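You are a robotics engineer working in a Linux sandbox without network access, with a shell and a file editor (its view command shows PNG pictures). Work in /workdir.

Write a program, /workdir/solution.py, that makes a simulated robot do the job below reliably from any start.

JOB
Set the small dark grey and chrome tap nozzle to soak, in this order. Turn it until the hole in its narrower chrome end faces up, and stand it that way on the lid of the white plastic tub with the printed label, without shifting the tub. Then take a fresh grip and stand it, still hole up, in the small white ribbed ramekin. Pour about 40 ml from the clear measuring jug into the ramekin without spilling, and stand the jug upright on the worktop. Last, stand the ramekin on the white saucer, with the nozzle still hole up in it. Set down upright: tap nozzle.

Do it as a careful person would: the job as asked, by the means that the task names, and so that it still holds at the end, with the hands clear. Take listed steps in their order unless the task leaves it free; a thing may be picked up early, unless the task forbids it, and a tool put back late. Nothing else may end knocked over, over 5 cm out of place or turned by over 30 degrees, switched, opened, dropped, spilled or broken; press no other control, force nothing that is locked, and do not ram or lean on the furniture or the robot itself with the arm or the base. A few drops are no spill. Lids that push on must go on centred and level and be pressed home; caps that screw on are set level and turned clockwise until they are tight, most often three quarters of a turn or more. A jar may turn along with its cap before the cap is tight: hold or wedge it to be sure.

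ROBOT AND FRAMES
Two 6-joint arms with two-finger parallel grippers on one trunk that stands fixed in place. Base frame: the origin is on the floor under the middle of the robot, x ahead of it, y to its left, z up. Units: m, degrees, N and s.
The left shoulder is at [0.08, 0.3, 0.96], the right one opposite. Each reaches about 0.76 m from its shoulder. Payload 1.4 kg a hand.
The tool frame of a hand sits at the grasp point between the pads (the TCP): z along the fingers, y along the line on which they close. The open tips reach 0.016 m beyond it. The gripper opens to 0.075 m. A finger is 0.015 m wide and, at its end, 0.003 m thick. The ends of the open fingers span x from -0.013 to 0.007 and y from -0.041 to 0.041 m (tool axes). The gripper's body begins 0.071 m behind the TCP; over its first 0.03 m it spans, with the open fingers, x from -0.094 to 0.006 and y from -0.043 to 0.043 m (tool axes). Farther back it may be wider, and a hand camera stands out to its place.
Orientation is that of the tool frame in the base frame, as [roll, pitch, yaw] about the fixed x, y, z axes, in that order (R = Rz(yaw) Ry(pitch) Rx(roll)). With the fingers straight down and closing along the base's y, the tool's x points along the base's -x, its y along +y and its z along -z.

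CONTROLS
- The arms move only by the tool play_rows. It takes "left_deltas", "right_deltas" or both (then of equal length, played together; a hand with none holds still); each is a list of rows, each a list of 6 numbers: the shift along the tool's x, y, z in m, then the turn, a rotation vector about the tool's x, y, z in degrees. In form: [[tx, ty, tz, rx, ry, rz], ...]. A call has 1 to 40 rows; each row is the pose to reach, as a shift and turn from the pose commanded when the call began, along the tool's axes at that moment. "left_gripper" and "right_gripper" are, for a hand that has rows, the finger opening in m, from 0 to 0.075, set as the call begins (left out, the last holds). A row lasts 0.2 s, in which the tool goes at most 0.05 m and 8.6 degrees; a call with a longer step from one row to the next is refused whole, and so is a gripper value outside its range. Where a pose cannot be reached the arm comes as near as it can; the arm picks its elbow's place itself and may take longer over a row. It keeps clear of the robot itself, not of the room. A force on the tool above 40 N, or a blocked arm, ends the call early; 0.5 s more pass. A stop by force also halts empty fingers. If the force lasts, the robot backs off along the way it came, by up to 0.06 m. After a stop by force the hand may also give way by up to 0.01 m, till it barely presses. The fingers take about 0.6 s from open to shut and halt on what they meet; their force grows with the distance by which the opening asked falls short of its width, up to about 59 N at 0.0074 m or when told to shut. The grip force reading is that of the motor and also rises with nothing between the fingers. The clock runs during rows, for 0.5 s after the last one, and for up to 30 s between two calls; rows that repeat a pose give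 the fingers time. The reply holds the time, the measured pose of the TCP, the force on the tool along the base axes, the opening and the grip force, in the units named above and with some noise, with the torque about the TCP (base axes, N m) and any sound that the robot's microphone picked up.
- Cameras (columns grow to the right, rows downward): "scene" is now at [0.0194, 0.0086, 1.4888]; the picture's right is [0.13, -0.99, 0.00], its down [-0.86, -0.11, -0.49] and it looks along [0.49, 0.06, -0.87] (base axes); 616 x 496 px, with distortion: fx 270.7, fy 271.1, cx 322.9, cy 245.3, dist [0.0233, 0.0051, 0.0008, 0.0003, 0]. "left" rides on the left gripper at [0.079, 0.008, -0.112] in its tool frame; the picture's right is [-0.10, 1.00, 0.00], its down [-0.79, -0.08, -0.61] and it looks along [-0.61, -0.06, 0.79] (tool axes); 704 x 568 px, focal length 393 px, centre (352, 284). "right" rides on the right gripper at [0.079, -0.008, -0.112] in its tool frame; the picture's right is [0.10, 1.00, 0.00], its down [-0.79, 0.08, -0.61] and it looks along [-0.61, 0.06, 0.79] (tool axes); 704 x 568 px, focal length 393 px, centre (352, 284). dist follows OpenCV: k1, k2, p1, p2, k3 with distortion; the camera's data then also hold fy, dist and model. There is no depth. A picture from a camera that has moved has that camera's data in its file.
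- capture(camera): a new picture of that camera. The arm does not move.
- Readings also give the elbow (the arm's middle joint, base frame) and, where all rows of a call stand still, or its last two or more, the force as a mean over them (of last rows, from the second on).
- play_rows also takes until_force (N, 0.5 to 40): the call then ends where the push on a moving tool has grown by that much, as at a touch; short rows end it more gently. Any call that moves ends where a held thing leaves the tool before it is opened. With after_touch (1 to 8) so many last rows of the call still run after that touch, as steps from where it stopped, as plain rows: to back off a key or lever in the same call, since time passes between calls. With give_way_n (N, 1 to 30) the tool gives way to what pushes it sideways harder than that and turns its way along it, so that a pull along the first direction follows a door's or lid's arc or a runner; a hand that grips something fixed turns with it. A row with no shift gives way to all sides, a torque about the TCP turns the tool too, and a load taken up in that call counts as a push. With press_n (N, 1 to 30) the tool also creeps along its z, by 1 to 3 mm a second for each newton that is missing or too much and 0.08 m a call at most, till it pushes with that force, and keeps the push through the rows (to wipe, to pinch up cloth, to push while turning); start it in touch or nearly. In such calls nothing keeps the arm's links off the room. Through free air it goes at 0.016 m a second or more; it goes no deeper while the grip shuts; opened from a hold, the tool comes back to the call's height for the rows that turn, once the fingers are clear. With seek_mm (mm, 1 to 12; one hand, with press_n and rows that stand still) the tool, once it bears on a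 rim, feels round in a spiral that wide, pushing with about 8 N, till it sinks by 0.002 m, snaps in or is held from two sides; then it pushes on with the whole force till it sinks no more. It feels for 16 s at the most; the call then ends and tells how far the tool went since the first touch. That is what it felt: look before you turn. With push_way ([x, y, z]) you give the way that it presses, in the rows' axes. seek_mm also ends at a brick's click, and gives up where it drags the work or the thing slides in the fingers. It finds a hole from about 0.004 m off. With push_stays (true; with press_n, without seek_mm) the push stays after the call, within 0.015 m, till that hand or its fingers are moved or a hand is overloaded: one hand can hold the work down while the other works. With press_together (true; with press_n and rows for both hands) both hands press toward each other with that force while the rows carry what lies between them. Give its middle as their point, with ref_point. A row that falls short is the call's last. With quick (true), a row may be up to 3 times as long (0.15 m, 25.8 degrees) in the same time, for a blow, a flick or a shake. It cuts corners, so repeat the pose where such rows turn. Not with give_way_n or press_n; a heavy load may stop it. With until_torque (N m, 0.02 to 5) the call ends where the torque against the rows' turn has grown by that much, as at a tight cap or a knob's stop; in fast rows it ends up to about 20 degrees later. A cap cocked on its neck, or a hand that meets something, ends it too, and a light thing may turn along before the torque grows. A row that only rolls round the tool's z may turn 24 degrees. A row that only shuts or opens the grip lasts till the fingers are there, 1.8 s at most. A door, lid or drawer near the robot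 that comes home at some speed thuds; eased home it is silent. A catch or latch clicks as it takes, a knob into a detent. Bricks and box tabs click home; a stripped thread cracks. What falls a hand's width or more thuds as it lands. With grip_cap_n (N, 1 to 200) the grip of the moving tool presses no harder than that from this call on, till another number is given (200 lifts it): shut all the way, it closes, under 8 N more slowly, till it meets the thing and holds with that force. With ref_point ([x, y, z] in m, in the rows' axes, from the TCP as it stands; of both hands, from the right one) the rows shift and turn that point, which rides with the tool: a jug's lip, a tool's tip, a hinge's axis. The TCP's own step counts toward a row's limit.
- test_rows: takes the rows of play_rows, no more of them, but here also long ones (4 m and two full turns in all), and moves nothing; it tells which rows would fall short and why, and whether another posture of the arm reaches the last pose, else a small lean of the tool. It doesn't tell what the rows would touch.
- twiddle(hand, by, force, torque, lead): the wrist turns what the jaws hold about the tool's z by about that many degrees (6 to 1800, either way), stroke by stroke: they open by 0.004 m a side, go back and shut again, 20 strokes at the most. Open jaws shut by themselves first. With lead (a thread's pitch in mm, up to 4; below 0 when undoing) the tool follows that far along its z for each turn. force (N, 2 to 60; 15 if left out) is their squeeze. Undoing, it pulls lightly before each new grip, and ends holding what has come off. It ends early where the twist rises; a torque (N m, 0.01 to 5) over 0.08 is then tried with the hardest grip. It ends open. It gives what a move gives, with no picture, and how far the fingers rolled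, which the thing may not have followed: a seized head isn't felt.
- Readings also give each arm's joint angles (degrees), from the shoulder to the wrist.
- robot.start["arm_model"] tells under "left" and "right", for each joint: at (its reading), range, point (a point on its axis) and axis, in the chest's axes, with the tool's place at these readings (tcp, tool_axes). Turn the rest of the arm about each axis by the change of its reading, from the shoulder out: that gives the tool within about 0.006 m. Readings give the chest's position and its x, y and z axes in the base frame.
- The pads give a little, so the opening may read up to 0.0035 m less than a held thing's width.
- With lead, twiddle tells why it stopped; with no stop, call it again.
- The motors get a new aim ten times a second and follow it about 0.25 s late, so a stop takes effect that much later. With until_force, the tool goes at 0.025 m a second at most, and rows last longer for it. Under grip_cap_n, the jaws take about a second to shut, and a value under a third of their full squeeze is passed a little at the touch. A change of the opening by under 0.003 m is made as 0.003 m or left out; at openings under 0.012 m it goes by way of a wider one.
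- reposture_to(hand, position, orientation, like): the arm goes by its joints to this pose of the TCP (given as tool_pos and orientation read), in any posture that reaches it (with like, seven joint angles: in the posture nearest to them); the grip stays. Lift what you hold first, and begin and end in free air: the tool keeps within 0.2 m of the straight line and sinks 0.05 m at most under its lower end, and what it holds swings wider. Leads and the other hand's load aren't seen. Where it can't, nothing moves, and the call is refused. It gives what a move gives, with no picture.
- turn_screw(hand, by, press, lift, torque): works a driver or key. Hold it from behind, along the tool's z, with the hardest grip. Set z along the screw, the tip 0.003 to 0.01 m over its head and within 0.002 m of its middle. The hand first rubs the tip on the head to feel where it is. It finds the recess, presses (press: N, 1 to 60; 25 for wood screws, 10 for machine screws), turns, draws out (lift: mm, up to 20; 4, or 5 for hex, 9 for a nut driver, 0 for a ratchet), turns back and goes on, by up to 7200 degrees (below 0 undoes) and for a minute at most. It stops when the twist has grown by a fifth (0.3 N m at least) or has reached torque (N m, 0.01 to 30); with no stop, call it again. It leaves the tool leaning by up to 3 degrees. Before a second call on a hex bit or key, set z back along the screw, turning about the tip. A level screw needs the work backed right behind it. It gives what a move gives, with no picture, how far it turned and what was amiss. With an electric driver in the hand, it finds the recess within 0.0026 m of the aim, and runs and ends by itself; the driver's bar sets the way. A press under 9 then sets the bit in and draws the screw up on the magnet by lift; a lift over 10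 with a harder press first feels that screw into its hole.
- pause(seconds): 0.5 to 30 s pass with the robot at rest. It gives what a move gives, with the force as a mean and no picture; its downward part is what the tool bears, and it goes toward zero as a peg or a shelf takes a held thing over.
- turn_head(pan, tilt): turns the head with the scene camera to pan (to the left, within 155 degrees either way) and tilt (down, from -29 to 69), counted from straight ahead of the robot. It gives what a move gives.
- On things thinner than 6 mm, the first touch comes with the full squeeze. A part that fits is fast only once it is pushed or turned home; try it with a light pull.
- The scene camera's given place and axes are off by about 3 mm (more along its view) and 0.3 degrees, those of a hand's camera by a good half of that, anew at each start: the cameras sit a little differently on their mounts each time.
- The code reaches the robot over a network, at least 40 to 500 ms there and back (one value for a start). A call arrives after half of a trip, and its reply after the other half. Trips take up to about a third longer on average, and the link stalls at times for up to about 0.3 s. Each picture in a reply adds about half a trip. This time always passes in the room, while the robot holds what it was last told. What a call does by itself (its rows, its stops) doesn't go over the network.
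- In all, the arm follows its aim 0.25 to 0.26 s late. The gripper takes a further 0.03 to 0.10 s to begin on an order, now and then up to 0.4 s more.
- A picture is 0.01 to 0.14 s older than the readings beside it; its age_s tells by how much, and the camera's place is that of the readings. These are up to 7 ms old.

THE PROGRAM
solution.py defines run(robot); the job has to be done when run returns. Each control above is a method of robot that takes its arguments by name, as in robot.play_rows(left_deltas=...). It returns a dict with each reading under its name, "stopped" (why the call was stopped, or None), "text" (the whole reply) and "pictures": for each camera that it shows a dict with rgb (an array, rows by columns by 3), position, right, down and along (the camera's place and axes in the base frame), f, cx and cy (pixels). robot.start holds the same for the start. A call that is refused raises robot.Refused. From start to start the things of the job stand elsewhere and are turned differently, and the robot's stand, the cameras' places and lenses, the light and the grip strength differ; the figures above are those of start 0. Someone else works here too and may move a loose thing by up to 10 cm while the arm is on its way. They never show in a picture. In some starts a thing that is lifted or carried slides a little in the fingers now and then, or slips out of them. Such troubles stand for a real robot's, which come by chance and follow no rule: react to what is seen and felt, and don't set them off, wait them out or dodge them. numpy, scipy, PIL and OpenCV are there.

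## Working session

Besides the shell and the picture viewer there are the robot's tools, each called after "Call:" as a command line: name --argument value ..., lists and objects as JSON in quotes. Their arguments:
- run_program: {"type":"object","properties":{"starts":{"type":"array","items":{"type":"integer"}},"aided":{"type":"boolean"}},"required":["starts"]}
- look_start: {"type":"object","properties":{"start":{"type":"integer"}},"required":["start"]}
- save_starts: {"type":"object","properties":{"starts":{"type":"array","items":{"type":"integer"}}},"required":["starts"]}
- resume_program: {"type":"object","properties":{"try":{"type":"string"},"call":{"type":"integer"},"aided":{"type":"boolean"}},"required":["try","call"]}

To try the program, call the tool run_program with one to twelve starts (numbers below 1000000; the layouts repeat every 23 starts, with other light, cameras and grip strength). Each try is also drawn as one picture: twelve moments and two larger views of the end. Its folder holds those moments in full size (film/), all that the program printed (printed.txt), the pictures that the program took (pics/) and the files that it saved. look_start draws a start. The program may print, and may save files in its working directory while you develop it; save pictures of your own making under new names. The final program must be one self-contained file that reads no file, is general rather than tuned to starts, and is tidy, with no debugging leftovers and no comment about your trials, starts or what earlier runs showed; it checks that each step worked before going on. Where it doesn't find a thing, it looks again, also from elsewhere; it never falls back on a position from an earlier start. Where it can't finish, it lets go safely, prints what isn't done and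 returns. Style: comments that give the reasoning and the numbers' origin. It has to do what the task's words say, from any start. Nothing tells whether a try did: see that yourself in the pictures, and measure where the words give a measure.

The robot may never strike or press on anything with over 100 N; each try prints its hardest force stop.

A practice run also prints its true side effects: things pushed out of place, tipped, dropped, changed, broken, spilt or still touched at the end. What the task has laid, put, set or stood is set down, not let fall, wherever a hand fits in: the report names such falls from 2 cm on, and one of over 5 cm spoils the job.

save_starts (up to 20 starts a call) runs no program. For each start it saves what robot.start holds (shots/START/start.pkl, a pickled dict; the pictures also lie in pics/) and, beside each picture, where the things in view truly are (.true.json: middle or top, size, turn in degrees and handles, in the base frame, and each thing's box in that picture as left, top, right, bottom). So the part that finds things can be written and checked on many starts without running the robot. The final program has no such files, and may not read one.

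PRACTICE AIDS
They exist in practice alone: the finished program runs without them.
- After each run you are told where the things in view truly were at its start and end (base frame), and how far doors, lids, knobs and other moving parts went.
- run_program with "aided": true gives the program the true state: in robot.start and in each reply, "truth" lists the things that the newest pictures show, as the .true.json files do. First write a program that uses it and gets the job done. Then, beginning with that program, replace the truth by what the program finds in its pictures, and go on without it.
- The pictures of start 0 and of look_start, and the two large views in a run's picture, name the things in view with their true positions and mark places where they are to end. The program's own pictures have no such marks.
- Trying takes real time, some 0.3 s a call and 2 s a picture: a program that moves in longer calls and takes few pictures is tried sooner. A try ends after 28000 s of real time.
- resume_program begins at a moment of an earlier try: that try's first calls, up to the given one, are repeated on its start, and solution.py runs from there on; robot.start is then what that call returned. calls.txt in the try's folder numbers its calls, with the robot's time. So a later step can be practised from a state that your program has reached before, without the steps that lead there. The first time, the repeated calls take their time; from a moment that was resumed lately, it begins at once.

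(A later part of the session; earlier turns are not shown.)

```bash
cd /workdir && cat src/p5_motion.py
```

```text
# ---------------------------------------------------------------- moving
# The joints are springs with friction, so a command has to lead the posture that is wanted:
# by the load's torque over the stiffness, by the friction in the direction of travel, and by
# whatever else the last move showed. Both figures were fitted to commands against readings.

STIFFNESS = np.array([80, 80, 80, 10, 10, 10])  # N m a radian
FRICTION = np.array([0.16, 0.15, 0.42, 0.36, 0.14, 0.24]) * DEG
FRICTION_BY_REACH = np.array([0, 1.2, 0, 0, 0, 0]) * DEG  # more for each metre that the wrist is out
FLEX = 0.12 * DEG  # how much each newton of load may bend an arm without the readings telling
BRISK, CALM, GENTLE = (0.03, 6 * DEG), (0.012, 3 * DEG), (0.004, 1.5 * DEG)  # the most that a row goes
PARKED = np.array([-85, -10, 85, 70, 90, 0]) * DEG  # swung outward, out of the head's view
ALOFT = WORKTOP + 0.2  # a hand above this clears the jug, the tallest thing about
OTHER = {"left": "right", "right": "left"}


Taken = namedtuple("Taken", "pose floor opening width")  # where a load stood; the finger gap before and after


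class Trouble(Exception):
    """A step did not work out; the text tells why."""


def paced(path, pace):
    """Rows along a path of poses, which speed up and slow down smoothly."""
    steps = difference(path[1:], path[:-1])
    costs = np.maximum(np.linalg.norm(steps[:, :3], axis=1) / pace[0], np.linalg.norm(steps[:, 3:], axis=1) / pace[1])
    walked = np.append(0, np.cumsum(costs + 1e-9))
    ramp = min(3, int(walked[-1]))  # rows of speeding up, and as many of slowing down
    count = int(np.ceil(walked[-1])) + ramp
    speeds = np.minimum(np.minimum(np.arange(1, count + 1), np.arange(count, 0, -1)), ramp + 1)
    places = np.interp(np.cumsum(speeds) / speeds.sum() * walked[-1], walked, np.arange(len(path)))
    before = np.minimum(places.astype(int), len(steps) - 1)
    return nudge(path[before], steps[before] * (places - before)[:, None])


def apart(body, other):
    """The least distance between two sets of balls; the first may be a stack of sets."""
    (centres, radii), (places, sizes) = body, other
    least = np.inf
    for place, size in zip(places, sizes):
        least = np.minimum(least, (np.linalg.norm(centres - place, axis=-1) - radii).min(-1) - size)
    return least


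def cheapest_way(cost, start, goal):
    """The chain of neighbouring cells with the least sum of costs, as rows of indices; and that sum."""
    total = np.full(cost.shape, np.inf)
    total[goal] = 0
    for _ in range(2 * sum(cost.shape)):
        total = np.minimum(total, minimum_filter(total, 3) + cost)
    steps = np.stack(grid(*[[-1, 0, 1]] * cost.ndim), -1)
    chain = [start]
    while 0 < total[tuple(chain[-1])] < np.inf:
        near = np.clip(chain[-1] + steps, 0, np.array(cost.shape) - 1)
        chain.append(near[total[tuple(near.T)].argmin()])
    return np.array(chain), total[start]


class Rig:
    """The robot, moved in true poses: the world model turns them into what the arms should read."""

    def __init__(self, robot):
        self.robot = robot
        self.readings = dict(robot.start)
        self.world = World({hand: inverse(self.read(hand)) @ View(hand, robot.start["pictures"][hand]).given
                            for hand in SIDE})
        self.aim = {hand: self.q(hand) for hand in SIDE}  # the last command, as joint angles
        self.heading = {hand: np.zeros(6) for hand in SIDE}  # the way that each joint last went
        self.rest = {hand: np.zeros(6) for hand in SIDE}  # the lead that load and friction don't explain
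        self.held = {}  # hand: (name of the thing, its pose in the tool frame)
        self.taken = {}  # hand: how its load was taken
        self.swaying = False  # whether an arm has just made more than a gentle move

    def call(self, control, **arguments):
        """Use a control. Raises Trouble if the call is stopped or a load is lost."""
        reply = getattr(self.robot, control)(**arguments)
        self.readings.update(reply)
        stopped = reply.get("stopped") or next((key for key in reply if "out of reach" in key), None)
        for hand in SIDE:
            if stopped and hand + "_deltas" in arguments:
                self.aim[hand] = self.q(hand)  # a stop makes the measured pose the command
                self.heading[hand], self.rest[hand] = np.zeros((2, 6))
            if hand in self.held and self.gap(hand) < self.taken[hand].width / 2:
                below = self.load(hand)
                name, _ = self.held.pop(hand)
                self.world.leave(name, below, WORKTOP)
                raise Trouble(f"the {name} slipped out of the {hand} hand")
        if stopped:
            raise Trouble(f"a move was stopped: {stopped}")
        return reply

    def q(self, hand):
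        return np.array(self.readings[hand + "_joint angles"])[JOINTS] * DEG

    def gap(self, hand):
        return self.readings[hand + "_finger_gap"]

    def read(self, hand):
        angles = np.array(self.readings[hand + "_orientation"]) * DEG
        return shift(self.readings[hand + "_tool_pos"]) @ spin(Z, angles[2]) @ spin(Y, angles[1]) @ spin(X, angles[0])

    def tool(self, hand):
        return self.world.arm(hand, self.q(hand))[0]

    def load(self, hand):
        """The pose of what a hand holds."""
        return self.tool(hand) @ self.held[hand][1]

    # ---- rows

    def give(self, hand, q):
        """The lead that each joint needs for each newton of the load's weight."""
        name, hold = self.held[hand]
        nearby = q[..., None, :] + 1e-4 * np.vstack([np.zeros(6), np.eye(6)])
        heights = origin(forward(hand, nearby)[0] @ hold @ shift(WEIGHTS[name][1] * Z))[..., 2]
        return (heights[..., 1:] - heights[..., :1]) / 1e-4 / STIFFNESS

    def sag(self, hand, q):
        return WEIGHTS[self.held[hand][0]][0] * self.give(hand, q) if hand in self.held else 0 * q

    def command(self, hand, aims, pace, gap=None):
        """Play rows through the given aims. Rows count from the last command, so that is kept track of."""
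        path = forward(hand, np.vstack([self.aim[hand], aims]))[0]
        base, rows = path[0], paced(path, pace)
        self.swaying = pace != GENTLE
        for first in range(0, len(rows), 40):
            deltas = inverse(base) @ rows[first:first + 40]
            arguments = {hand + "_deltas": np.hstack([origin(deltas), rotvec_of(deltas) / DEG]).tolist()}
            if gap is not None:
                arguments[hand + "_gripper"] = gap
            base = base @ deltas[-1]
            self.aim[hand] = aims[-1] if first + 40 >= len(rows) else backward(hand, base)[0]
            self.call("play_rows", **arguments)

    def play(self, hand, way, pace, gap=None, learn=True):
        """Run through joint readings. `learn` takes the miss at the end into the lead of the next move."""
        last = way[-1] - np.vstack([self.q(hand), way])[-6:][0]
        self.heading[hand] = np.where(np.abs(last) > 0.1 * DEG, np.sign(last), self.heading[hand])
        reach = np.linalg.norm((forward(hand, way[-1])[1][2] - arm_base(hand))[:2])
        friction = (FRICTION + FRICTION_BY_REACH * reach) * self.heading[hand]
        aims = way + self.sag(hand, way) + friction + self.rest[hand]
        self.command(hand, np.clip(aims, LOWEST, HIGHEST), pace, gap)
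        if learn:  # only a part of it, as friction scatters
            self.rest[hand] = self.rest[hand] + 0.6 * (way[-1] - self.q(hand))

    def postures(self, hand, poses):
        if self.world.ease(hand, poses).min() < -DEG:
            raise Trouble(f"the {hand} arm can't reach where it has to")
        return self.world.readings_for(hand, poses)[0]

    def follow(self, hand, path, pace=CALM, **options):
        self.play(hand, self.postures(hand, path), pace, **options)

    def slide(self, hand, goal, pace=CALM, **options):
        """Go straight to a pose."""
        self.follow(hand, blend(self.tool(hand), goal, 9)[1:], pace, **options)

    def settle(self, hand, goal, within=0.002, tries=3):
        """Correct what sag and friction leave of the way to a pose."""
        for _ in range(tries):
            miss = difference(goal, self.tool(hand))
            if np.linalg.norm(miss[:3]) < within and np.linalg.norm(miss[3:]) < within / 0.1:
                break
            self.slide(hand, goal, GENTLE)

    def grip(self, hand, gap, force=200):
        self.call("play_rows", **{hand + "_deltas": [[0.0] * 6] * 2, hand + "_gripper": gap, "grip_cap_n": force})

    # ---- keeping clear

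    def body(self, hand, q, gap, load=None):
        """An arm with its hand and load, as the centres and radii of balls."""
        tool, joints = self.world.arm(hand, q)
        parts = hand_balls(gap)
        if load:
            name, hold = load
            parts = np.vstack([parts, np.column_stack([carry(hold, LOADS[name][:, :3]), LOADS[name][:, 3]])])
        centres, radii = arm_balls(joints)
        return np.concatenate([carry(tool, parts[:, :3]), centres], -2), np.append(parts[:, 3], radii)

    def parked(self, hand):
        return np.abs(self.q(hand) - PARKED).max() < 10 * DEG

    def room(self, hand, q, gap, load=None, ignore=()):
        """How far an arm at the readings q stays from the things, the worktop and the other arm."""
        body = self.body(hand, q, gap, load)
        room = self.world.room(*body, ignore)
        other = OTHER[hand]
        if not self.parked(other):
            room = np.minimum(room, apart(body, self.body(other, self.q(other), self.gap(other), self.held.get(other))))
        return room

    def comfort(self, hand, poses, gap, wanted, ignore=(), load=None):
        """1 for poses with 15 degrees left at each joint and the wanted room; below 0 for impossible ones."""
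        score = np.minimum(self.world.ease(hand, poses) / (15 * DEG), 1.0)
        able = score > 0
        if able.any():
            room = self.room(hand, self.world.readings_for(hand, poses[able])[0], gap, load, ignore)
            score[able] = np.minimum(score[able], room / wanted)
        return score

    # ---- ways through the room

    def go(self, hand, ways, pace, gap=None, wide=0.03):
        """Take the first of several ways that keeps `wide` clear, but for its ends, or else the clearest."""
        best = np.inf, None
        for way in ways:
            room = self.room(hand, way, max(self.gap(hand), gap or 0), self.held.get(hand))
            gone = np.append(0, np.cumsum(np.abs(np.diff(way, axis=0)).max(1)))
            wanted = np.minimum(wide, np.minimum(room[0] + 0.06 * gone, room[-1] + 0.06 * (gone[-1] - gone)))
            lack = (wanted - room).max()
            if lack < best[0]:
                best = lack, way
            if lack < 0.004:
                break
        if best[0] > 0.75 * wide:
            raise Trouble(f"the {hand} arm finds no clear way")
        self.play(hand, best[1], pace, gap)

    def tipped_back(self, hand, q, height):
        """The posture with the shoulder tipped back until the hand and its load are above a height."""
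        postures = q - np.arange(0, max(q[1] - LOWEST[1] - 8 * DEG, DEG), 2 * DEG)[:, None] * np.eye(6)[1]
        centres, radii = self.body(hand, postures, OPEN, self.held.get(hand))
        lowest = (centres[..., 2] - radii)[:, :-6].min(-1)  # the last six balls are the arm's
        return postures[np.argmax(np.minimum(lowest, height))]

    def swing(self, hand, goal, pace=BRISK, gap=None):
        """Go by the joints to a posture, lifting the arm over whatever is in the way."""
        def ways(start):
            for height in (0, *(ALOFT + np.arange(-0.1, 0.11, 0.04))):
                corners = [start, self.tipped_back(hand, start, height), self.tipped_back(hand, goal, height), goal]
                yield np.vstack([np.linspace(a, b, 20) for a, b in zip(corners, corners[1:]) if (a != b).any()])

        self.rest[hand] = np.zeros(6)
        self.go(hand, ways(self.q(hand)), pace, gap)

    def travel(self, hand, goal, pace=BRISK, gap=None):
        self.swing(hand, self.postures(hand, goal), pace, gap)

    def route(self, hand, load, start, goal, ignore=()):
        """A way for an upright load between two poses, round things rather than over them. Also its cost."""
        whole = difference(goal, start)
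        count = int(np.ceil(max(np.linalg.norm(whole[:3]) / 0.02, np.linalg.norm(whole[3:]) / (10 * DEG), 1)))
        sideways = level(azimuth_of(whole[:3]) + np.pi / 2)

        def poses(along, aside, up, twist):  # in cells of 2 cm, 1.5 cm and 10 degrees
            off = np.column_stack([0.02 * (aside - 6)[:, None] * sideways + 0.015 * up[:, None] * Z, (twist - 3)[:, None] * 10 * DEG * Z])
            return nudge(nudge(start, along[:, None] / count * whole), off) @ inverse(load[1])

        shape = count + 1, 13, 8, 7
        _, aside, up, twist = cells = grid(*map(np.arange, shape))
        comfort = self.comfort(hand, poses(*cells), 0.01, 0.03, ["worktop", *ignore], load)
        cost = 1 + 2.5 * up + 0.1 * (np.abs(aside - 6) + np.abs(twist - 3)) + 100 * (1 - comfort) ** 2
        cost[comfort < 0.1] = np.inf
        chain, total = cheapest_way(cost.reshape(shape), (0, 6, 0, 3), (count, 6, 0, 3))
        chain = np.pad(chain, [(2, 2), (0, 0)], "edge")
        return poses(*gaussian_filter1d(chain.astype(float), 0.6, 0, mode="nearest").T), total

    def ferry(self, hand, goal, ignore=()):
        path, cost = self.route(hand, self.held[hand], self.load(hand), goal, ignore)
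        if not np.isfinite(cost):
            raise Trouble(f"there is no clear way for the {self.held[hand][0]}")
        self.follow(hand, path)

    def park(self, hand):
        if not self.parked(hand):
            self.swing(hand, PARKED)

    # ---- taking and setting down

    def take(self, hand, name, widths, force, hold=None):
        """Shut the fingers on a part whose width should read between two figures."""
        opening = self.gap(hand)
        self.grip(hand, 0.0, force)
        if DEBUG: print('gap', self.gap(hand), SHOW(name))
        if not widths[0] <= self.gap(hand) <= widths[1]:
            self.grip(hand, opening)
            raise Trouble(f"the fingers missed the {name}")
        pose = self.world.pose(name)
        self.taken[hand] = Taken(pose, self.world.floor.pop(name), opening, self.gap(hand))
        self.held[hand] = name, inverse(self.tool(hand)) @ pose if hold is None else hold
        self.world.loosen((hand, "joints"), FLEX * WEIGHTS[name][0])

    def lift(self, hand, height):
        """Raise a load straight up to a height above where it stood."""
        goal = raised_by(self.taken[hand].pose[2, 3] + height - self.load(hand)[2, 3], self.tool(hand))
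        self.slide(hand, goal, GENTLE)
        self.settle(hand, goal, 0.004, 2)

    def set_down(self, hand, place, floor):
        """Lower a load till it stands, which it should in the pose `place`, and let go of it."""
        name, hold = self.held[hand]
        goal = place @ inverse(hold)
        self.slide(hand, raised_by(0.022, goal))
        self.settle(hand, raised_by(0.022, goal), 0.004)
        self.slide(hand, raised_by(0.012, goal), GENTLE)
        self.settle(hand, raised_by(0.012, goal), 0.0025, 2)
        self.slide(hand, goal, GENTLE, learn=False)
        # The force readings are too rough to feel the touch. But the arm is soft, so it stays behind
        # once the load stands. Easing its lead presses straight down, where a lower aim would shove.
        for _ in range(6):
            above = self.load(hand)[2, 3] - place[2, 3]
            q = self.world.readings_for(hand, raised_by(above, goal))[0]
            give = self.give(hand, q)
            self.play(hand, q[None] - 0.005 * give / (STIFFNESS * give ** 2).sum(), GENTLE, learn=False)
            if DEBUG: print('   press', (origin(self.load(hand)) - origin(place)) * 1e3, round(above * 1e3, 1))
            if self.load(hand)[2, 3] - place[2, 3] > above - 0.0015:
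                break
        else:
            raise Trouble(f"the {name} met nothing to stand on")
        if above > 0.012:
            raise Trouble(f"something is in the {name}'s way")
        # Slacken the arm first, or it would spring when the fingers open.
        stood = self.load(hand)
        del self.held[hand]
        self.heading[hand], self.rest[hand] = np.zeros((2, 6))
        self.world.loosen((hand, "joints"), FLEX * WEIGHTS[name][0])
        self.play(hand, self.q(hand)[None], GENTLE, learn=False)
        self.grip(hand, self.taken[hand].opening + 0.004)
        if DEBUG: print('stood', origin(stood), angle_between(stood[:3, 2], Z) / DEG, SHOW(name))
        self.world.leave(name, stood, floor)
        self.withdraw(hand)

    def withdraw(self, hand, distance=0.05):
        """Take the hand off a thing: back along the fingers or upward, whichever way is clearest."""
        tool = self.tool(hand)
        ways = unit(-tool[:3, 2] + np.array([0, 0.5, 1, 3, 30])[:, None] * Z)
        paths = shift(ways[:, None] * np.linspace(0, distance, 9)[1:, None]) @ tool
        able = np.cumprod(self.world.ease(hand, paths) > 0, -1).sum(-1)
        room = self.room(hand, self.world.readings_for(hand, paths)[0], self.gap(hand), self.held.get(hand))
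        best = np.argmax(0.002 * able + np.minimum(room, 0.004).mean(-1) - 0.0003 * np.arange(len(ways)))
        if DEBUG and best: print('   withdraw', best, able, np.minimum(room, 0.004).mean(-1) * 1e3)
        if able[best]:
            self.follow(hand, paths[best, :able[best]])

    # ---- pictures

    def view(self, camera):
        """A new picture, with the robot's own parts and its loads masked out."""
        if self.swaying and camera != "scene":  # by up to 15 mm, which dies away in 0.6 s
            self.swaying = False
            self.call("pause", seconds=0.7)
        view = View(camera, self.call("capture", camera=camera)["pictures"][camera])
        view.q = None if camera == "scene" else self.q(camera)
        view.pose = self.world.camera(view, self.world.x)
        for hand in SIDE:
            tool, joints = self.world.arm(hand, self.q(hand))
            parts = [carry(tool, part) for part in hand_parts(self.gap(hand))]
            if hand != camera:
                cube = 0.045 * np.stack(grid([-1, 1], [-1, 1], [-1, 1]), -1)
                chain = [arm_base(hand), *joints, origin(tool @ shift([-0.044, 0, -0.11]))]
                parts += [np.vstack([a + cube, b + cube]) for a, b in zip(chain, chain[1:])]
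            for part in parts:
                view.free &= 1 - view.cover(part, 5)
        view.with_loads = view.free.copy()
        for hand, (name, _) in self.held.items():
            view.free &= 1 - view.cover(carry(self.load(hand), BODIES[name][::4]), 8)
        return view

    def vantages(self, hand, target, distance, pitch, azimuth=None):
        """Tool poses whose camera looks at a point, and how far each is from the one asked for."""
        if azimuth is None:
            azimuth = azimuth_of(target - arm_base(hand))
        aside, steeper, farther = grid(np.arange(-60, 61, 15) * DEG, np.arange(-18, 37, 6) * DEG, [0, 0.04, 0.08, 0.14])
        ray = np.array([-0.3, 0, 0.954])  # the middle of the picture's part that the fingers leave free
        eye = origin(self.world.mounts[hand]) + (distance + farther[:, None]) * ray
        poses = shift(target) @ pointing(azimuth + aside, pitch + steeper) @ shift(-eye)
        return poses, 0.3 * np.abs(aside) + np.abs(steeper) + 2.5 * farther

    def look(self, hand, target, distance, pitch=25 * DEG, azimuth=None):
        """Bring a hand's camera before a point and take a picture."""
        poses, cost = self.vantages(hand, target, distance, pitch, azimuth)
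        comfort = self.comfort(hand, poses, OPEN, 0.07, load=self.held.get(hand))
        if comfort.max() < 0.3:
            raise Trouble(f"the {hand} hand can't get a view")
        best = poses[np.argmin(cost + 10 * np.maximum(0.5 - comfort, 0))]
        self.travel(hand, best, *((CALM, None) if hand in self.held else (BRISK, OPEN)))
        return self.view(hand)
```

```bash
cd /workdir && cat src/p6_nozzle.py
```

```text
# ---------------------------------------------------------------- keeping track of the white things

WORK_AREA = np.array([0.6, -0.05, WORKTOP]), (0.3, 0.52)  # middle and half widths of the worktop within reach
MOVED = 0.13  # someone may shift a thing by 10 cm


def seat(world, name):
    """The middle of the surface on which a white thing bears another."""
    return world.where(name) + SEATS[name] * Z


def seek(world, view, name, middle, half):
    """Take a white thing's place from a picture. Tells whether it was found."""
    place = find_white(world, view, name, middle, half)
    if place is not None:
        world.put(name, place, middle[2])
    return place is not None


def survey(rig, names):
    """Seek things with the head, the idle arms being out of its view."""
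    world = rig.world
    for hand in set(SIDE) - set(rig.held):
        rig.park(hand)
    for pan, tilt in ((0, 52), (-15, 44), (15, 44)):
        rig.call("turn_head", pan=pan, tilt=tilt)
        view = rig.view("scene")
        seen = world.see(view)
        names = [name for name in names if not seen.get(name)]
        for name in names:
            world.floor.pop(name, None)
        for name in set(seen) - set(names):
            if not seen[name]:  # not asked for, but it seems to have been moved
                seek(world, view, name, world.where(name), MOVED)
        names = [name for name in names if name == "jug" or not seek(world, view, name, *WORK_AREA)]
        world.see(view)
        if "jug" in names:
            place, rim, _ = find_jug(world, view, *WORK_AREA)
            if DEBUG: print('jug', place, rim, _, SHOW('jug'))
            if rim > 0.68:  # chance lines reach 0.6
                world.put("jug", place)
                names.remove("jug")
        if not names:
            return
    if names != ["ramekin"] or "saucer" not in world.floor:
        raise Trouble("can't find the " + " or the ".join(names))
    world.put("ramekin", world.where("saucer")[:2], seat(world, "saucer")[2])  # there it shows only from close by


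def spot(rig, view, name):
    """Whether a picture shows a white thing, at its place or moved from it."""
    world = rig.world
    if world.see(view).get(name):
        return True
    regions = [(world.where(name) * [1, 1, 0] + WORKTOP * Z, MOVED)]
    if name == "ramekin" and "saucer" in world.floor:
        regions.append((seat(world, "saucer"), 0.03))
    return any(seek(world, view, name, *region) and world.see(view).get(name) for region in regions)


def visit(rig, hand, name, distance=0.25, pitch=25 * DEG):
    """Have a close look at a white thing, wherever it is by now. Returns the picture."""
    for _ in range(3):
        before = rig.world.where(name)
        view = rig.look(hand, before + RINGS[name][-1][1] / 2 * Z, distance, pitch)
        if not spot(rig, view, name):
            survey(rig, [name])
        elif np.linalg.norm(rig.world.where(name) - before) < 0.04:
            return view
    raise Trouble(f"can't get a clear view of the {name}")


def prepare(rig):
    """Clear the head's view, find the white things, and learn how each camera sits."""
    for hand in SIDE:
        rig.play(hand, np.linspace(rig.q(hand), rig.tipped_back(hand, rig.q(hand), ALOFT), 9), BRISK, OPEN)
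        rig.park(hand)
    survey(rig, ["bowl", "saucer", "tub", "ramekin", "jug"])  # the large ones first: they could pass for a small one
    for hand in SIDE:
        rig.world.see_fingers(View(hand, rig.call("capture", camera=hand)["pictures"][hand]), rig.gap(hand))


def orient(rig, hand):
    """Learn an arm's errors from a wide view: among several things, one that was moved can't mislead."""
    world = rig.world
    slot = world.slot[hand, "joints"]
    for distance in (0.38, 0.44, 0.34):
        if world.covariance[slot[3], slot[3]] < (1.5 * DEG) ** 2:
            return
        names = ["tub", "saucer", "bowl" if hand == "right" else "ramekin"]
        world.see(rig.look(hand, np.mean([world.where(name) for name in names], 0), distance, 30 * DEG))


def in_place(rig, hand, name):
    """Check from where the hand is that nobody has moved a thing; the head looks if the hand can't."""
    world = rig.world
    before = world.where(name)
    for camera in (hand, "scene"):
        seen = world.see(rig.view(camera), name)
        there = seen.get(name, seen.get(world.host) if name == "nozzle" else None)
        if DEBUG and (not there or not all(seen.values())): print('  confirm', name, camera, seen, (world.where(name) - before)[:2] * 1e3)
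        if np.linalg.norm(world.where(name) - before) > 0.015:
            return False
        if there:
            return True
    return there is None  # hidden from both: then only the touch will tell


def reach_for(rig, hand, name, grip, gap, back):
    """Bring the open hand to a grip on a thing; back(distance, pose) tells the way that it comes."""
    world = rig.world
    rig.travel(hand, back(0.05, world.pose(name) @ grip), gap=gap)
    if not in_place(rig, hand, name):
        raise Trouble(f"the {name} is not where it was")
    for distance in (0.03, 0.0):
        goal = back(distance, world.pose(name) @ grip)
        rig.slide(hand, goal, GENTLE)
        rig.settle(hand, goal, tries=2)
    if DEBUG: d = difference(goal, rig.tool(hand)); print('  at', d[:3] * 1e3, d[3:] / DEG, world.pose(name)[:3, 3], SHOW(name))


def put_back(rig, hand):
    """Set a load down where it was taken, or on the nearest free spot if something stands there by now."""
    name, hold = rig.held[hand]
    place, floor = rig.taken[hand][:2]
    if name == "nozzle":
        rig.travel(hand, drawn_back(0.04, place @ inverse(hold)), CALM)
    else:
        offsets = places_about(np.zeros(3), 0.08, 0.01)
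        places = shift(offsets) @ place
        comfort = rig.comfort(hand, places @ inverse(hold), HANDLE_GAP, 0.015, ["worktop"], (name, hold))
        place = places[np.argmax(np.minimum(comfort, 0.6) - 3 * np.linalg.norm(offsets, axis=1))]
        rig.ferry(hand, raised_by(CARRIED, place))
    rig.set_down(hand, place, floor)


# ---------------------------------------------------------------- the nozzle

NOZZLE_GAP = 0.044  # 6 mm to spare on each side of the thread
THREAD = shift(0.047 * Z)  # where the pads take the nozzle


def nozzle_grip(around, pitch, roll):
    """A grip on the thread, in the nozzle's frame. The tips reach 6 mm past the nozzle's axis."""
    return THREAD @ pointing(around, pitch, roll) @ shift(-0.01 * Z)


def nozzle_views(rig, hand):
    """Pictures of where the nozzle may be, the nearest to its last place first.

    Each comes with what would bear the nozzle there, and with the middle and half width of the region.
    """
    world = rig.world
    last = world.where("nozzle" if "nozzle" in world.floor else "bowl")
    tiles = places_about(last * [1, 1, 0] + WORKTOP * Z, 0.42, 0.14)
    tiles = tiles[(np.abs(tiles - WORK_AREA[0])[:, :2] < WORK_AREA[1]).all(1) & (tiles[:, 0] < 0.7)]  # beyond is clutter
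    regions = [(host, seat(world, host), 0.05) for host in RINGS] + [(None, tile, -0.01) for tile in tiles]
    for host, middle, size in sorted(regions, key=lambda region: np.linalg.norm((region[1] - last)[:2]) - region[2]):
        if host:
            for distance, pitch in ((0.22, 20 * DEG), (0.2, 2 * DEG)):
                view = visit(rig, hand, host, distance, pitch)
                yield view, host, seat(world, host), {"bowl": 0.026, "ramekin": 0.021, "tub": 0.04, "saucer": 0.056}[host]
        elif rig.comfort(hand, rig.vantages(hand, middle, 0.27, 0.0)[0], OPEN, 0.07).max() > 0.5:
            view = rig.look(hand, middle, 0.27, 0.0)
            world.see(view)
            yield view, None, middle, 0.09


def locate_nozzle(rig, hand):
    """Find the nozzle, and whether it stands or lies. Returns the picture."""
    world = rig.world
    for view, host, middle, half in nozzle_views(rig, hand):
        found = [(*find_nozzle(world, view, host, middle, half, lying), lying) for lying in (False, True)]
        if DEBUG: print('nozzle', host, middle, [(round(f[0], 2), f[1]) for f in found], SHOW('nozzle'))
        fits, place, lying = max(found, key=lambda entry: entry[0])
        if fits > 0.67:  # right fits reach 0.74 and more, those in the wrong attitude 0.65 at most
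            world.host, world.lying = host, lying
            world.put("nozzle", place, middle[2])
            world.see(view, "nozzle")
            return view
    raise Trouble("can't find the nozzle")


def standing_poses(rig, hand, point, grips):
    """For each grip that points along x, the best tool pose to stand the nozzle at a point, and its comfort."""
    # The nozzle may lean a little as it is let go, if that eases the wrist: it topples only from 35 degrees.
    sides, leans = grid(np.arange(-180, 180, 6) * DEG, np.array([0, 3, 6]) * DEG)
    feet = raised_by(0.018 * np.sin(leans), shift(point) @ spin(Z, sides))
    poses = feet @ spin(Y, leans) @ grips[:, None]
    ways = np.stack([poses, raised_by(0.05, poses), drawn_back(0.03, poses)], -3)
    comfort = np.minimum(rig.comfort(hand, ways[..., 1:, :, :], NOZZLE_GAP, 0.02, ["nozzle"]).min(-1),
                         rig.comfort(hand, poses, NOZZLE_GAP, 0.008, ["nozzle"]))
    aside = np.abs(wrap(sides - azimuth_of(point - arm_base(hand))))
    best = np.argmax(comfort - 0.1 * aside - 3 * leans, -1)
    return poses[np.arange(len(best)), best], comfort[np.arange(len(best)), best]


def plan_nozzle(rig, hand, point):
    """A grip that suits both taking the nozzle and standing it at a point.

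    Returns its comfort, the grip to come with, and the grip as it will be once the jaws have shut.
    """
    world = rig.world
    # In the bowl the hand can only slant with its slim camera side toward the wall, hence both rolls.
    pitch, roll = grid(np.arange(40, 96, 5) * DEG, [0, np.pi]) if world.lying else grid(np.arange(20, 61, 5) * DEG, [0])
    stand = standing_poses(rig, hand, point, nozzle_grip(0 * pitch, pitch, roll))[1]
    if world.lying:  # the jaws turn it into line as they shut, so the hand may come a little askew
        around, skew = grid(np.arange(-42, 43, 3) * DEG, np.array([0, -10, 10]) * DEG)
    else:
        around, skew = grid(np.arange(-180, 180, 10) * DEG, [0.0])
    nozzle = world.pose("nozzle")
    grips = nozzle_grip(around, pitch[:, None], roll[:, None])
    poses = spin(Z, skew, origin(nozzle @ THREAD)) @ nozzle @ grips
    take = rig.comfort(hand, drawn_back([0, 0.025, 0.05], poses[..., None, :, :]), NOZZLE_GAP, 0.004, ["nozzle"]).min(-1)
    aside = around if world.lying else wrap(azimuth_of(poses[..., :3, 2]) - azimuth_of(origin(nozzle) - arm_base(hand)))
    cost = np.abs(skew) + 0.1 * np.abs(aside) + 0.2 * np.abs(pitch - 35 * DEG)[:, None]
    comfort = np.minimum(take, stand[:, None])
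    k, n = np.unravel_index(np.argmax(comfort - cost), cost.shape)
    if DEBUG: print('plan', pitch[k] / DEG, roll[k] / DEG, around[n] / DEG, skew[n] / DEG, take[k, n], stand[k])
    return comfort[k, n], inverse(nozzle) @ poses[k, n], grips[k, n]


def check_nozzle_hold(rig, hand):
    """Measure how the nozzle sits in the fingers, which may change while it is carried."""
    view = rig.view(hand)
    hold = rig.held[hand][1]
    view.free = view.with_loads
    tool = rig.tool(hand)

    def pose(z):
        return tool @ nudge(hold @ THREAD, z) @ inverse(THREAD)

    def trace(feature, z):
        points, normals, kind, contrast = outline_of(feature, view, pose(z))
        clear = sample(view.free, view.project(carry(pose(z), points))) > 0
        return Trace("nozzle", view, lambda z: view.project(carry(pose(z), points[clear])),
                     normals[clear], kind, contrast, 2.0)

    def traces(z):
        from_above = carry(inverse(pose(z)), [origin(view.pose)])[0, 2] > NOZZLE_LENGTH + 0.04
        return [trace(feature, z) for feature in (("nozzle", "hole") if from_above else ("nozzle",))]

    z = fit_hold(traces, "nozzle", 0.004, 7 * DEG)
    if z is not None:
        rig.held[hand] = "nozzle", inverse(tool) @ pose(z)
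    if DEBUG: print('  est', origin(rig.load(hand) @ shift(0.029 * Z)), angle_between(rig.load(hand)[:3, 2], Z) / DEG, SHOW('nozzle'))


def stand_nozzle(rig, target):
    """Take the nozzle from where it is, and stand it hole up on the tub or in the ramekin."""
    world, hand = rig.world, "right"
    rig.park("left")
    orient(rig, hand)
    visit(rig, hand, target)
    locate_nozzle(rig, hand)
    if world.lying and target != "tub":  # the grip that turns it up would not fit into the ramekin
        stand_nozzle(rig, "tub")
    comfort, grip, aligned = plan_nozzle(rig, hand, seat(world, target))
    if comfort < 0.1:
        raise Trouble("no grip on the nozzle can be reached")
    reach_for(rig, hand, "nozzle", grip, NOZZLE_GAP, drawn_back)
    rig.take(hand, "nozzle", (0.028, 0.035), 40, inverse(aligned))
    world.host = None
    rig.withdraw(hand, 0.04) if world.lying else rig.lift(hand, 0.03)

    def standing():
        grip = inverse(rig.held[hand][1])
        grip = spin(Z, -azimuth_of(grip[:3, 2])) @ grip
        return standing_poses(rig, hand, seat(world, target), grip[None])[0][0]

    for _ in range(3):
        rig.travel(hand, raised_by(0.05, standing()), CALM)
        check_nozzle_hold(rig, hand)
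        if in_place(rig, hand, target):
            break
        visit(rig, hand, target)
    else:
        raise Trouble(f"the {target} won't stay put")
    rig.set_down(hand, standing() @ rig.held[hand][1], seat(world, target)[2])
    if DEBUG: print('left', SHOW('nozzle', target))
    locate_nozzle(rig, hand)
    if world.host != target or world.lying:
        raise Trouble("the nozzle didn't stay standing")


def keep_nozzle_up(rig):
    """See that the nozzle stands hole up in the ramekin, and stand it there again if not. Returns a picture of it."""
    view = locate_nozzle(rig, "right")
    if rig.world.host == "ramekin" and not rig.world.lying:
        return view
    stand_nozzle(rig, "ramekin")
    return visit(rig, "right", "ramekin")
```

```bash
cd /workdir && cat src/p7_jug.py src/p8_pour.py
```

```text
# ---------------------------------------------------------------- the jug

HANDLE_GAP, WALL_GAP = 0.03, 0.022
# The jaws take the handle's bar from the side, one finger passing between it and the jug. The
# finger's slanting back has to stay under the handle's bridge, and the camera above the worktop:
# that leaves a pitch of about 65 degrees, 6 cm up the bar.
HANDLE_GRIP = shift([0.094, 0, 0.06]) @ pointing(-90 * DEG, 65 * DEG) @ shift(-0.01 * Z)
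CARRIED = 0.02  # how high a full vessel is carried: it would land upright if it slipped
LIP_HEIGHT = WORKTOP + 0.072  # 2.6 cm above the ramekin's rim, and just above the nozzle
DRY_TILT = 48 * DEG  # up to this tilt the jug keeps half a litre


def wall_grip(radius, top, around, way, pitch, depth=0.02):
    """A pinch on the wall of a round vessel, in its frame; `way` is 1 or -1 for the way that the hand faces."""
    # A finger is a wedge of 48 degrees. It bears 2 mm behind the middle of where it crosses the rim,
    # and that point is put on the wall.
    ahead = depth * (np.tan(pitch) - np.tan(48 * DEG - pitch)) / 2 + 0.002
    tip = np.stack(np.broadcast_arrays(radius, way * ahead, top - depth), -1)
    return spin(Z, around) @ shift(tip) @ pointing(way * np.pi / 2, pitch) @ shift(-0.016 * Z)


def landing(world, heading):
    """Where the stream is to enter the ramekin: it runs along the gap beside the nozzle, where that is wider."""
    middle, nozzle = world.where("ramekin"), world.where("nozzle")
    aside = level(heading + np.pi / 2)
    off = ((nozzle - middle) * aside).sum(-1, keepdims=True)
    return middle + aside * (off - np.where(off > -0.002, 1, -1) * (RAMEKIN_INSIDE + 0.009)) / 2


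def pouring(spot, heading, tilt):
    """The jug's poses for pouring onto a spot, toward an azimuth. It tilts about its lip, as low as its foot allows."""
    heading, tilt = np.broadcast_arrays(heading, tilt)
    # The stream lands 0 to 1 cm ahead of the lip. While nothing can run, the jug keeps farther off.
    back = 0.01 + 0.07 * np.clip(1 - tilt / DRY_TILT, 0, 1)
    lip = spot + (LIP_HEIGHT - WORKTOP) * Z - back[..., None] * level(heading)
    poses = shift(lip) @ spin(Z, heading + np.pi) @ spin(Y, -tilt) @ shift(-LIP)
    foot = origin(poses @ shift(-JUG_FOOT * X))[..., 2]
    return raised_by(np.maximum(WORKTOP + CARRIED - foot, 0), poses)


def plan_pour(rig, hand, grip):
    """The best azimuth to pour toward with a grip, and its comfort."""
    headings = np.arange(-180, 180, 6) * DEG
    poses = pouring(landing(rig.world, headings[:, None]), headings[:, None], np.arange(0, 91, 10) * DEG) @ grip
    comfort = rig.comfort(hand, poses, 0.01, 0.015, ["jug"], ("jug", inverse(grip))).min(-1)
    natural = azimuth_of(rig.world.where("ramekin") - arm_base(hand)) + azimuth_of(grip[:3, 2])
    best = np.argmax(comfort - 0.2 * np.abs(wrap(headings - natural)))
    return headings[best], comfort[best]


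def locate_jug(rig, hand):
    """Find how the jug stands and is turned. Its spout is faint, so two views have to agree."""
    world = rig.world
    turns = []
    for aside in np.array([-15, 25, -45, 5, 50, -30]) * DEG:
        before = world.where("jug")
        view = rig.look(hand, before + JUG_HEIGHT * Z, 0.22, 15 * DEG, azimuth_of(before - arm_base(hand)) + aside)
        world.see(view)
        place, rim, spout = find_jug(world, view, before, MOVED)
        if DEBUG: print('  jug', place[:2], place[2] / DEG, rim, spout, SHOW('jug'))
        if rim < FOUND:
            survey(rig, ["jug"])
            continue
        if np.linalg.norm(place[:2] - before[:2]) > 0.02:
            turns = []
        if not turns or abs(wrap(place[2] - world.x[world.slot["jug"]][2])) > 6 * DEG:
            world.put("jug", place)
        world.see(view, "jug")
        if spout > 0.5:
            if any(abs(wrap(place[2] - earlier)) < 6 * DEG for earlier in turns):
                return
            turns.append(place[2])
    raise Trouble("can't make out the jug's spout")


def handle_comfort(rig, hand, poses):
    """How well the hand can take the jug by its handle and lift it, in each of these poses."""
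    tools = poses @ HANDLE_GRIP
    ways = np.stack([tools, drawn_back(0.05, tools), raised_by(CARRIED, tools)], -3)
    return rig.comfort(hand, ways, HANDLE_GAP, 0.015, ["jug"]).min(-1)


def plan_turn(rig, hand):
    """A pinch on the jug's rim and a turn that brings the handle to the hand, or as near as one stroke can."""
    world = rig.world
    jug = world.pose("jug")
    turns = np.arange(-180, 181, 5) * DEG
    value = np.minimum(handle_comfort(rig, hand, jug @ spin(Z, turns)), 1.0)
    side = azimuth_of(origin(jug) - arm_base(hand)) + 100 * DEG  # the middle of the turns that suit the arm
    left = np.abs(wrap(azimuth_of(jug[:3, 0]) + turns - side))
    around, way, pitch = grid(np.arange(-140, 141, 10) * DEG, [-1, 1], np.array([24, 40]) * DEG)
    grips = wall_grip(JUG_RADIUS - 0.002, JUG_HEIGHT, around, way, pitch)
    tools = (jug @ spin(Z, turns)) @ grips[:, None]
    able = rig.comfort(hand, raised_by([0.0, 0.03], tools[..., None, :, :]), WALL_GAP, 0.02, ["jug"]).min(-1)
    handle = carry(raised_by(0.01, jug @ spin(Z, turns)), HANDLE)
    able = np.minimum(able, world.room(handle, 0.01, ["jug"]) / 0.01)
    middle = len(turns) // 2
    for half in (able[:, middle:], able[:, middle::-1]):  # a stroke is as good as its worst part
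        half[:] = np.minimum.accumulate(half, 1)
    score = np.minimum(able, 0.6) + 0.5 * np.clip(value, 0, 1) - 0.3 * left - 0.05 * np.abs(turns) - 0.5 * pitch[:, None]
    score[(able < 0.25) | (np.abs(around) < 40 * DEG)[:, None]] = -np.inf  # the handle is in the way there
    k, n = np.unravel_index(np.argmax(score), score.shape)
    if DEBUG: print('turn', around[k] / DEG, way[k], pitch[k] / DEG, turns[n] / DEG, able[k, n], value[n], left[n] / DEG)
    if not np.isfinite(score[k, n]) or n == middle:
        raise Trouble("the jug's handle can't be turned toward the hand")
    return grips[k], turns[n]


def turn_jug(rig, hand):
    """Pinch the jug's rim, lift it a little and turn it on the spot."""
    world = rig.world
    grip, angle = plan_turn(rig, hand)
    reach_for(rig, hand, "jug", grip, WALL_GAP, raised_by)
    start = world.pose("jug")
    rig.take(hand, "jug", (0.0015, 0.008), 200)
    rig.lift(hand, 0.015)
    rig.follow(hand, raised_by(0.015, start @ spin(Z, np.linspace(0, angle, 24)) @ grip))
    rig.set_down(hand, start @ spin(Z, angle), WORKTOP)


def take_jug(rig, hand):
    world = rig.world
    orient(rig, hand)
    for _ in range(5):
        locate_jug(rig, hand)
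        if handle_comfort(rig, hand, world.pose("jug")) > 0.6:
            reach_for(rig, hand, "jug", HANDLE_GRIP, HANDLE_GAP, drawn_back)
            rig.take(hand, "jug", (0.005, 0.013), 200)
            return
        turn_jug(rig, hand)
    raise Trouble("the jug's handle stays out of reach")
# ---------------------------------------------------------------- pouring

AMOUNT, ENOUGH = 40, 34  # ml; to less than the second, more is added


def watch(rig, hand, pourer, heading):
    """Put a hand's camera where it sees into the ramekin from across the jug, clear of the pour."""
    world = rig.world
    target = world.where("ramekin") + 0.035 * Z
    poses, cost = rig.vantages(hand, target, 0.24, 20 * DEG, heading + np.pi - 20 * DEG)
    comfort = rig.comfort(hand, poses, OPEN, 0.06)
    sight = target + np.linspace(0.2, 1, 12)[:, None] * (origin(poses @ world.mounts[hand]) - target)[:, None]
    comfort = np.minimum(comfort, world.room(sight, 0.04, ["ramekin", "nozzle", "worktop"]) / 0.01)
    poses, cost, comfort = poses[comfort > 0.3], cost[comfort > 0.3], comfort[comfort > 0.3]
    body = rig.body(hand, world.readings_for(hand, poses)[0], OPEN)
    for jug in pouring(landing(world, heading), heading, np.array([0, 45, 70, 85]) * DEG):
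        q = world.readings_for(pourer, jug @ HANDLE_GRIP)[0]
        comfort = np.minimum(comfort, apart(body, rig.body(pourer, q, 0.01, ("jug", inverse(HANDLE_GRIP)))) / 0.06)
    if not (comfort > 0.3).any():
        raise Trouble("no place to watch the pour from")
    rig.travel(hand, poses[np.argmin(cost + 10 * np.maximum(0.6 - comfort, 0))], gap=OPEN)
    return rig.view(hand)


def check_jug_hold(rig, hand, view):
    """Measure in the other hand's picture how the jug hangs in the fingers: it droops, and it may slide."""
    tool, hold = rig.tool(hand), rig.held[hand][1]
    view = copy(view)
    view.free = view.with_loads

    def pose(z):
        return tool @ nudge(np.eye(4), z) @ hold

    def traces(z):
        uv = view.project(carry(pose(z), JUG_RIM))
        clear = sample(view.free, uv) > 0
        return [Trace("jug", view, lambda z: view.project(carry(pose(z), JUG_RIM[clear])),
                      loop_normals(uv)[clear], "line", 5.0, 1.5)]

    z = fit_hold(traces, "jug", 0.005, 4 * DEG)
    if z is not None:
        rig.held[hand] = "jug", inverse(tool) @ pose(z)


def water_level(world, view):
    """How high above its foot the water stands in the ramekin, 0 if none shows.

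    The water is bluish, which makes a step in colour on the far inner wall.
    """
    ramekin = world.pose("ramekin")
    around = azimuth_of(origin(ramekin) - origin(view.pose)) + np.arange(-70, 71, 2) * DEG
    heights = np.arange(0.008, 0.044, 0.00025)  # from the floor up
    uv = view.project(origin(ramekin) + RAMEKIN_INSIDE * level(around) + heights[:, None, None] * Z)
    shown = view.free & view.cover(carry(ramekin, circle(RAMEKIN_INSIDE, 0.046)), -1)
    for part in NOZZLE_PARTS:
        shown &= 1 - view.cover(carry(world.pose("nozzle"), part[::4]), 2)
    red, _, blue = np.moveaxis(sample(view.rgb, uv) + 5, -1, 0)
    tint, shown = np.log(blue / red), sample(shown.astype(np.float32), uv) > 0.99
    window = np.repeat([1, -1], 16) / 16  # 4 mm below a height less 4 mm above it
    steps = np.lib.stride_tricks.sliding_window_view(tint, 32, 0) @ window
    valid = np.lib.stride_tricks.sliding_window_view(shown, 32, 0).all(-1)
    response = (steps * valid).sum(1) / np.maximum(valid.sum(1), 6)
    best = response.argmax()
    if DEBUG: view.debug = heights[best + 16] * 1e3, response[best], valid[best].sum(), valid[4].sum(), response[np.abs(np.arange(len(response)) - best) > 16].max()
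    return heights[best + 16] if response[best] > 0.032 else 0.0


def volume_in(world, view):
    """The water in the ramekin in ml, by a line through amounts that were poured out and measured."""
    return max(water_level(world, view) - 0.0118, 0) * 3840


def line_up(rig, hand, eye):
    """Bring the jug beside the ramekin, under the other hand's eye. Returns the azimuth to pour toward."""
    world = rig.world

    def still_there(view):
        if not spot(rig, view, "ramekin"):
            survey(rig, ["ramekin"])
            return False
        return np.linalg.norm(world.where("ramekin") - before) < 0.015

    for _ in range(4):
        before = world.where("ramekin")
        heading, comfort = plan_pour(rig, hand, inverse(rig.held[hand][1]))
        if comfort < 0.1:
            raise Trouble("the jug can't reach the ramekin")
        if still_there(watch(rig, eye, hand, heading)):
            rig.lift(hand, CARRIED)
            rig.ferry(hand, pouring(landing(world, heading), heading, 0.0))
            if still_there(rig.view(eye)):
                return heading
    raise Trouble("can't get the jug and the ramekin together")


def pour(rig, hand, eye):
    """Tilt the jug step by step till the ramekin holds the amount. Returns what it holds in the end."""
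    world = rig.world
    heading = line_up(rig, hand, eye)
    place, target, tilt = world.where("ramekin"), landing(world, heading), DRY_TILT

    def tool_at(tilts):
        return pouring(target, heading, tilts) @ inverse(rig.held[hand][1])

    def gauge():
        view = rig.view(eye)
        if not world.see(view, "nozzle").get("ramekin") or np.linalg.norm(world.where("ramekin") - place) > 0.008:
            raise Trouble("lost sight of the ramekin")
        return view, volume_in(world, view)

    try:
        rig.follow(hand, tool_at(np.linspace(0, tilt, 10)))
        view, volume = gauge()
        check_jug_hold(rig, hand, view)
        rig.settle(hand, tool_at(tilt))
        if DEBUG: print('   dry', np.array(view.debug).round(3), JUGERR(rig))
        # A degree of tilt lifts about 15 ml above the lip. That runs off as over a weir, at 0.05 ml/s
        # times its amount to the power of 1.5. A halt takes nearly as long as from one picture to the
        # next, so nearly the last rise is still to come.
        flow, time = 0.0, rig.readings["time"]
        while volume < ENOUGH and tilt < 85 * DEG:
            rise = 0.0
            while volume + 0.9 * rise < AMOUNT - 1 and tilt < 85 * DEG:
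                on_its_way = (flow / 0.05) ** (2 / 3)
                tilt += np.clip((AMOUNT + 3 - volume - on_its_way) / 15, 0, 1) * DEG
                rig.follow(hand, tool_at([tilt]), GENTLE)
                view, now = gauge()
                rise = max(now - volume, 0) * (1 if volume else 0.6)  # the first 10 ml were a puddle that didn't show
                flow, time, volume = rise / (rig.readings["time"] - time), rig.readings["time"], now
                if DEBUG and now > 0: print(f"   t{time:.1f} tilt {tilt / DEG:.1f} {volume:.1f} ml flow {flow:.1f}", np.array(view.debug).round(3))
            rig.follow(hand, tool_at([tilt - 5 * DEG]))
            volume, time = gauge()[1], rig.readings["time"]
            if DEBUG: print('   halt', volume)
    finally:
        if hand in rig.held:
            if DEBUG: print('   end', JUGERR(rig))
            rig.follow(hand, tool_at(np.linspace(angle_between(rig.load(hand)[:3, 2], Z), 0, 15)[1:]))
    return volume


def fill_ramekin(rig):
    """Pour the amount into the ramekin, and stand the jug where it was."""
    world, hand, eye = rig.world, "left", "right"
    volume = volume_in(world, keep_nozzle_up(rig))
    if volume < ENOUGH:
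        rig.park(eye)
        take_jug(rig, hand)
        volume = pour(rig, hand, eye)
        put_back(rig, hand)
    rig.park(hand)
    if DEBUG: print('poured', volume, SHOW('jug'))
    survey(rig, ["jug"])  # only an upright jug shows its rim as a level ring
    if volume < ENOUGH:
        raise Trouble(f"the ramekin holds only {volume:.0f} ml")
```

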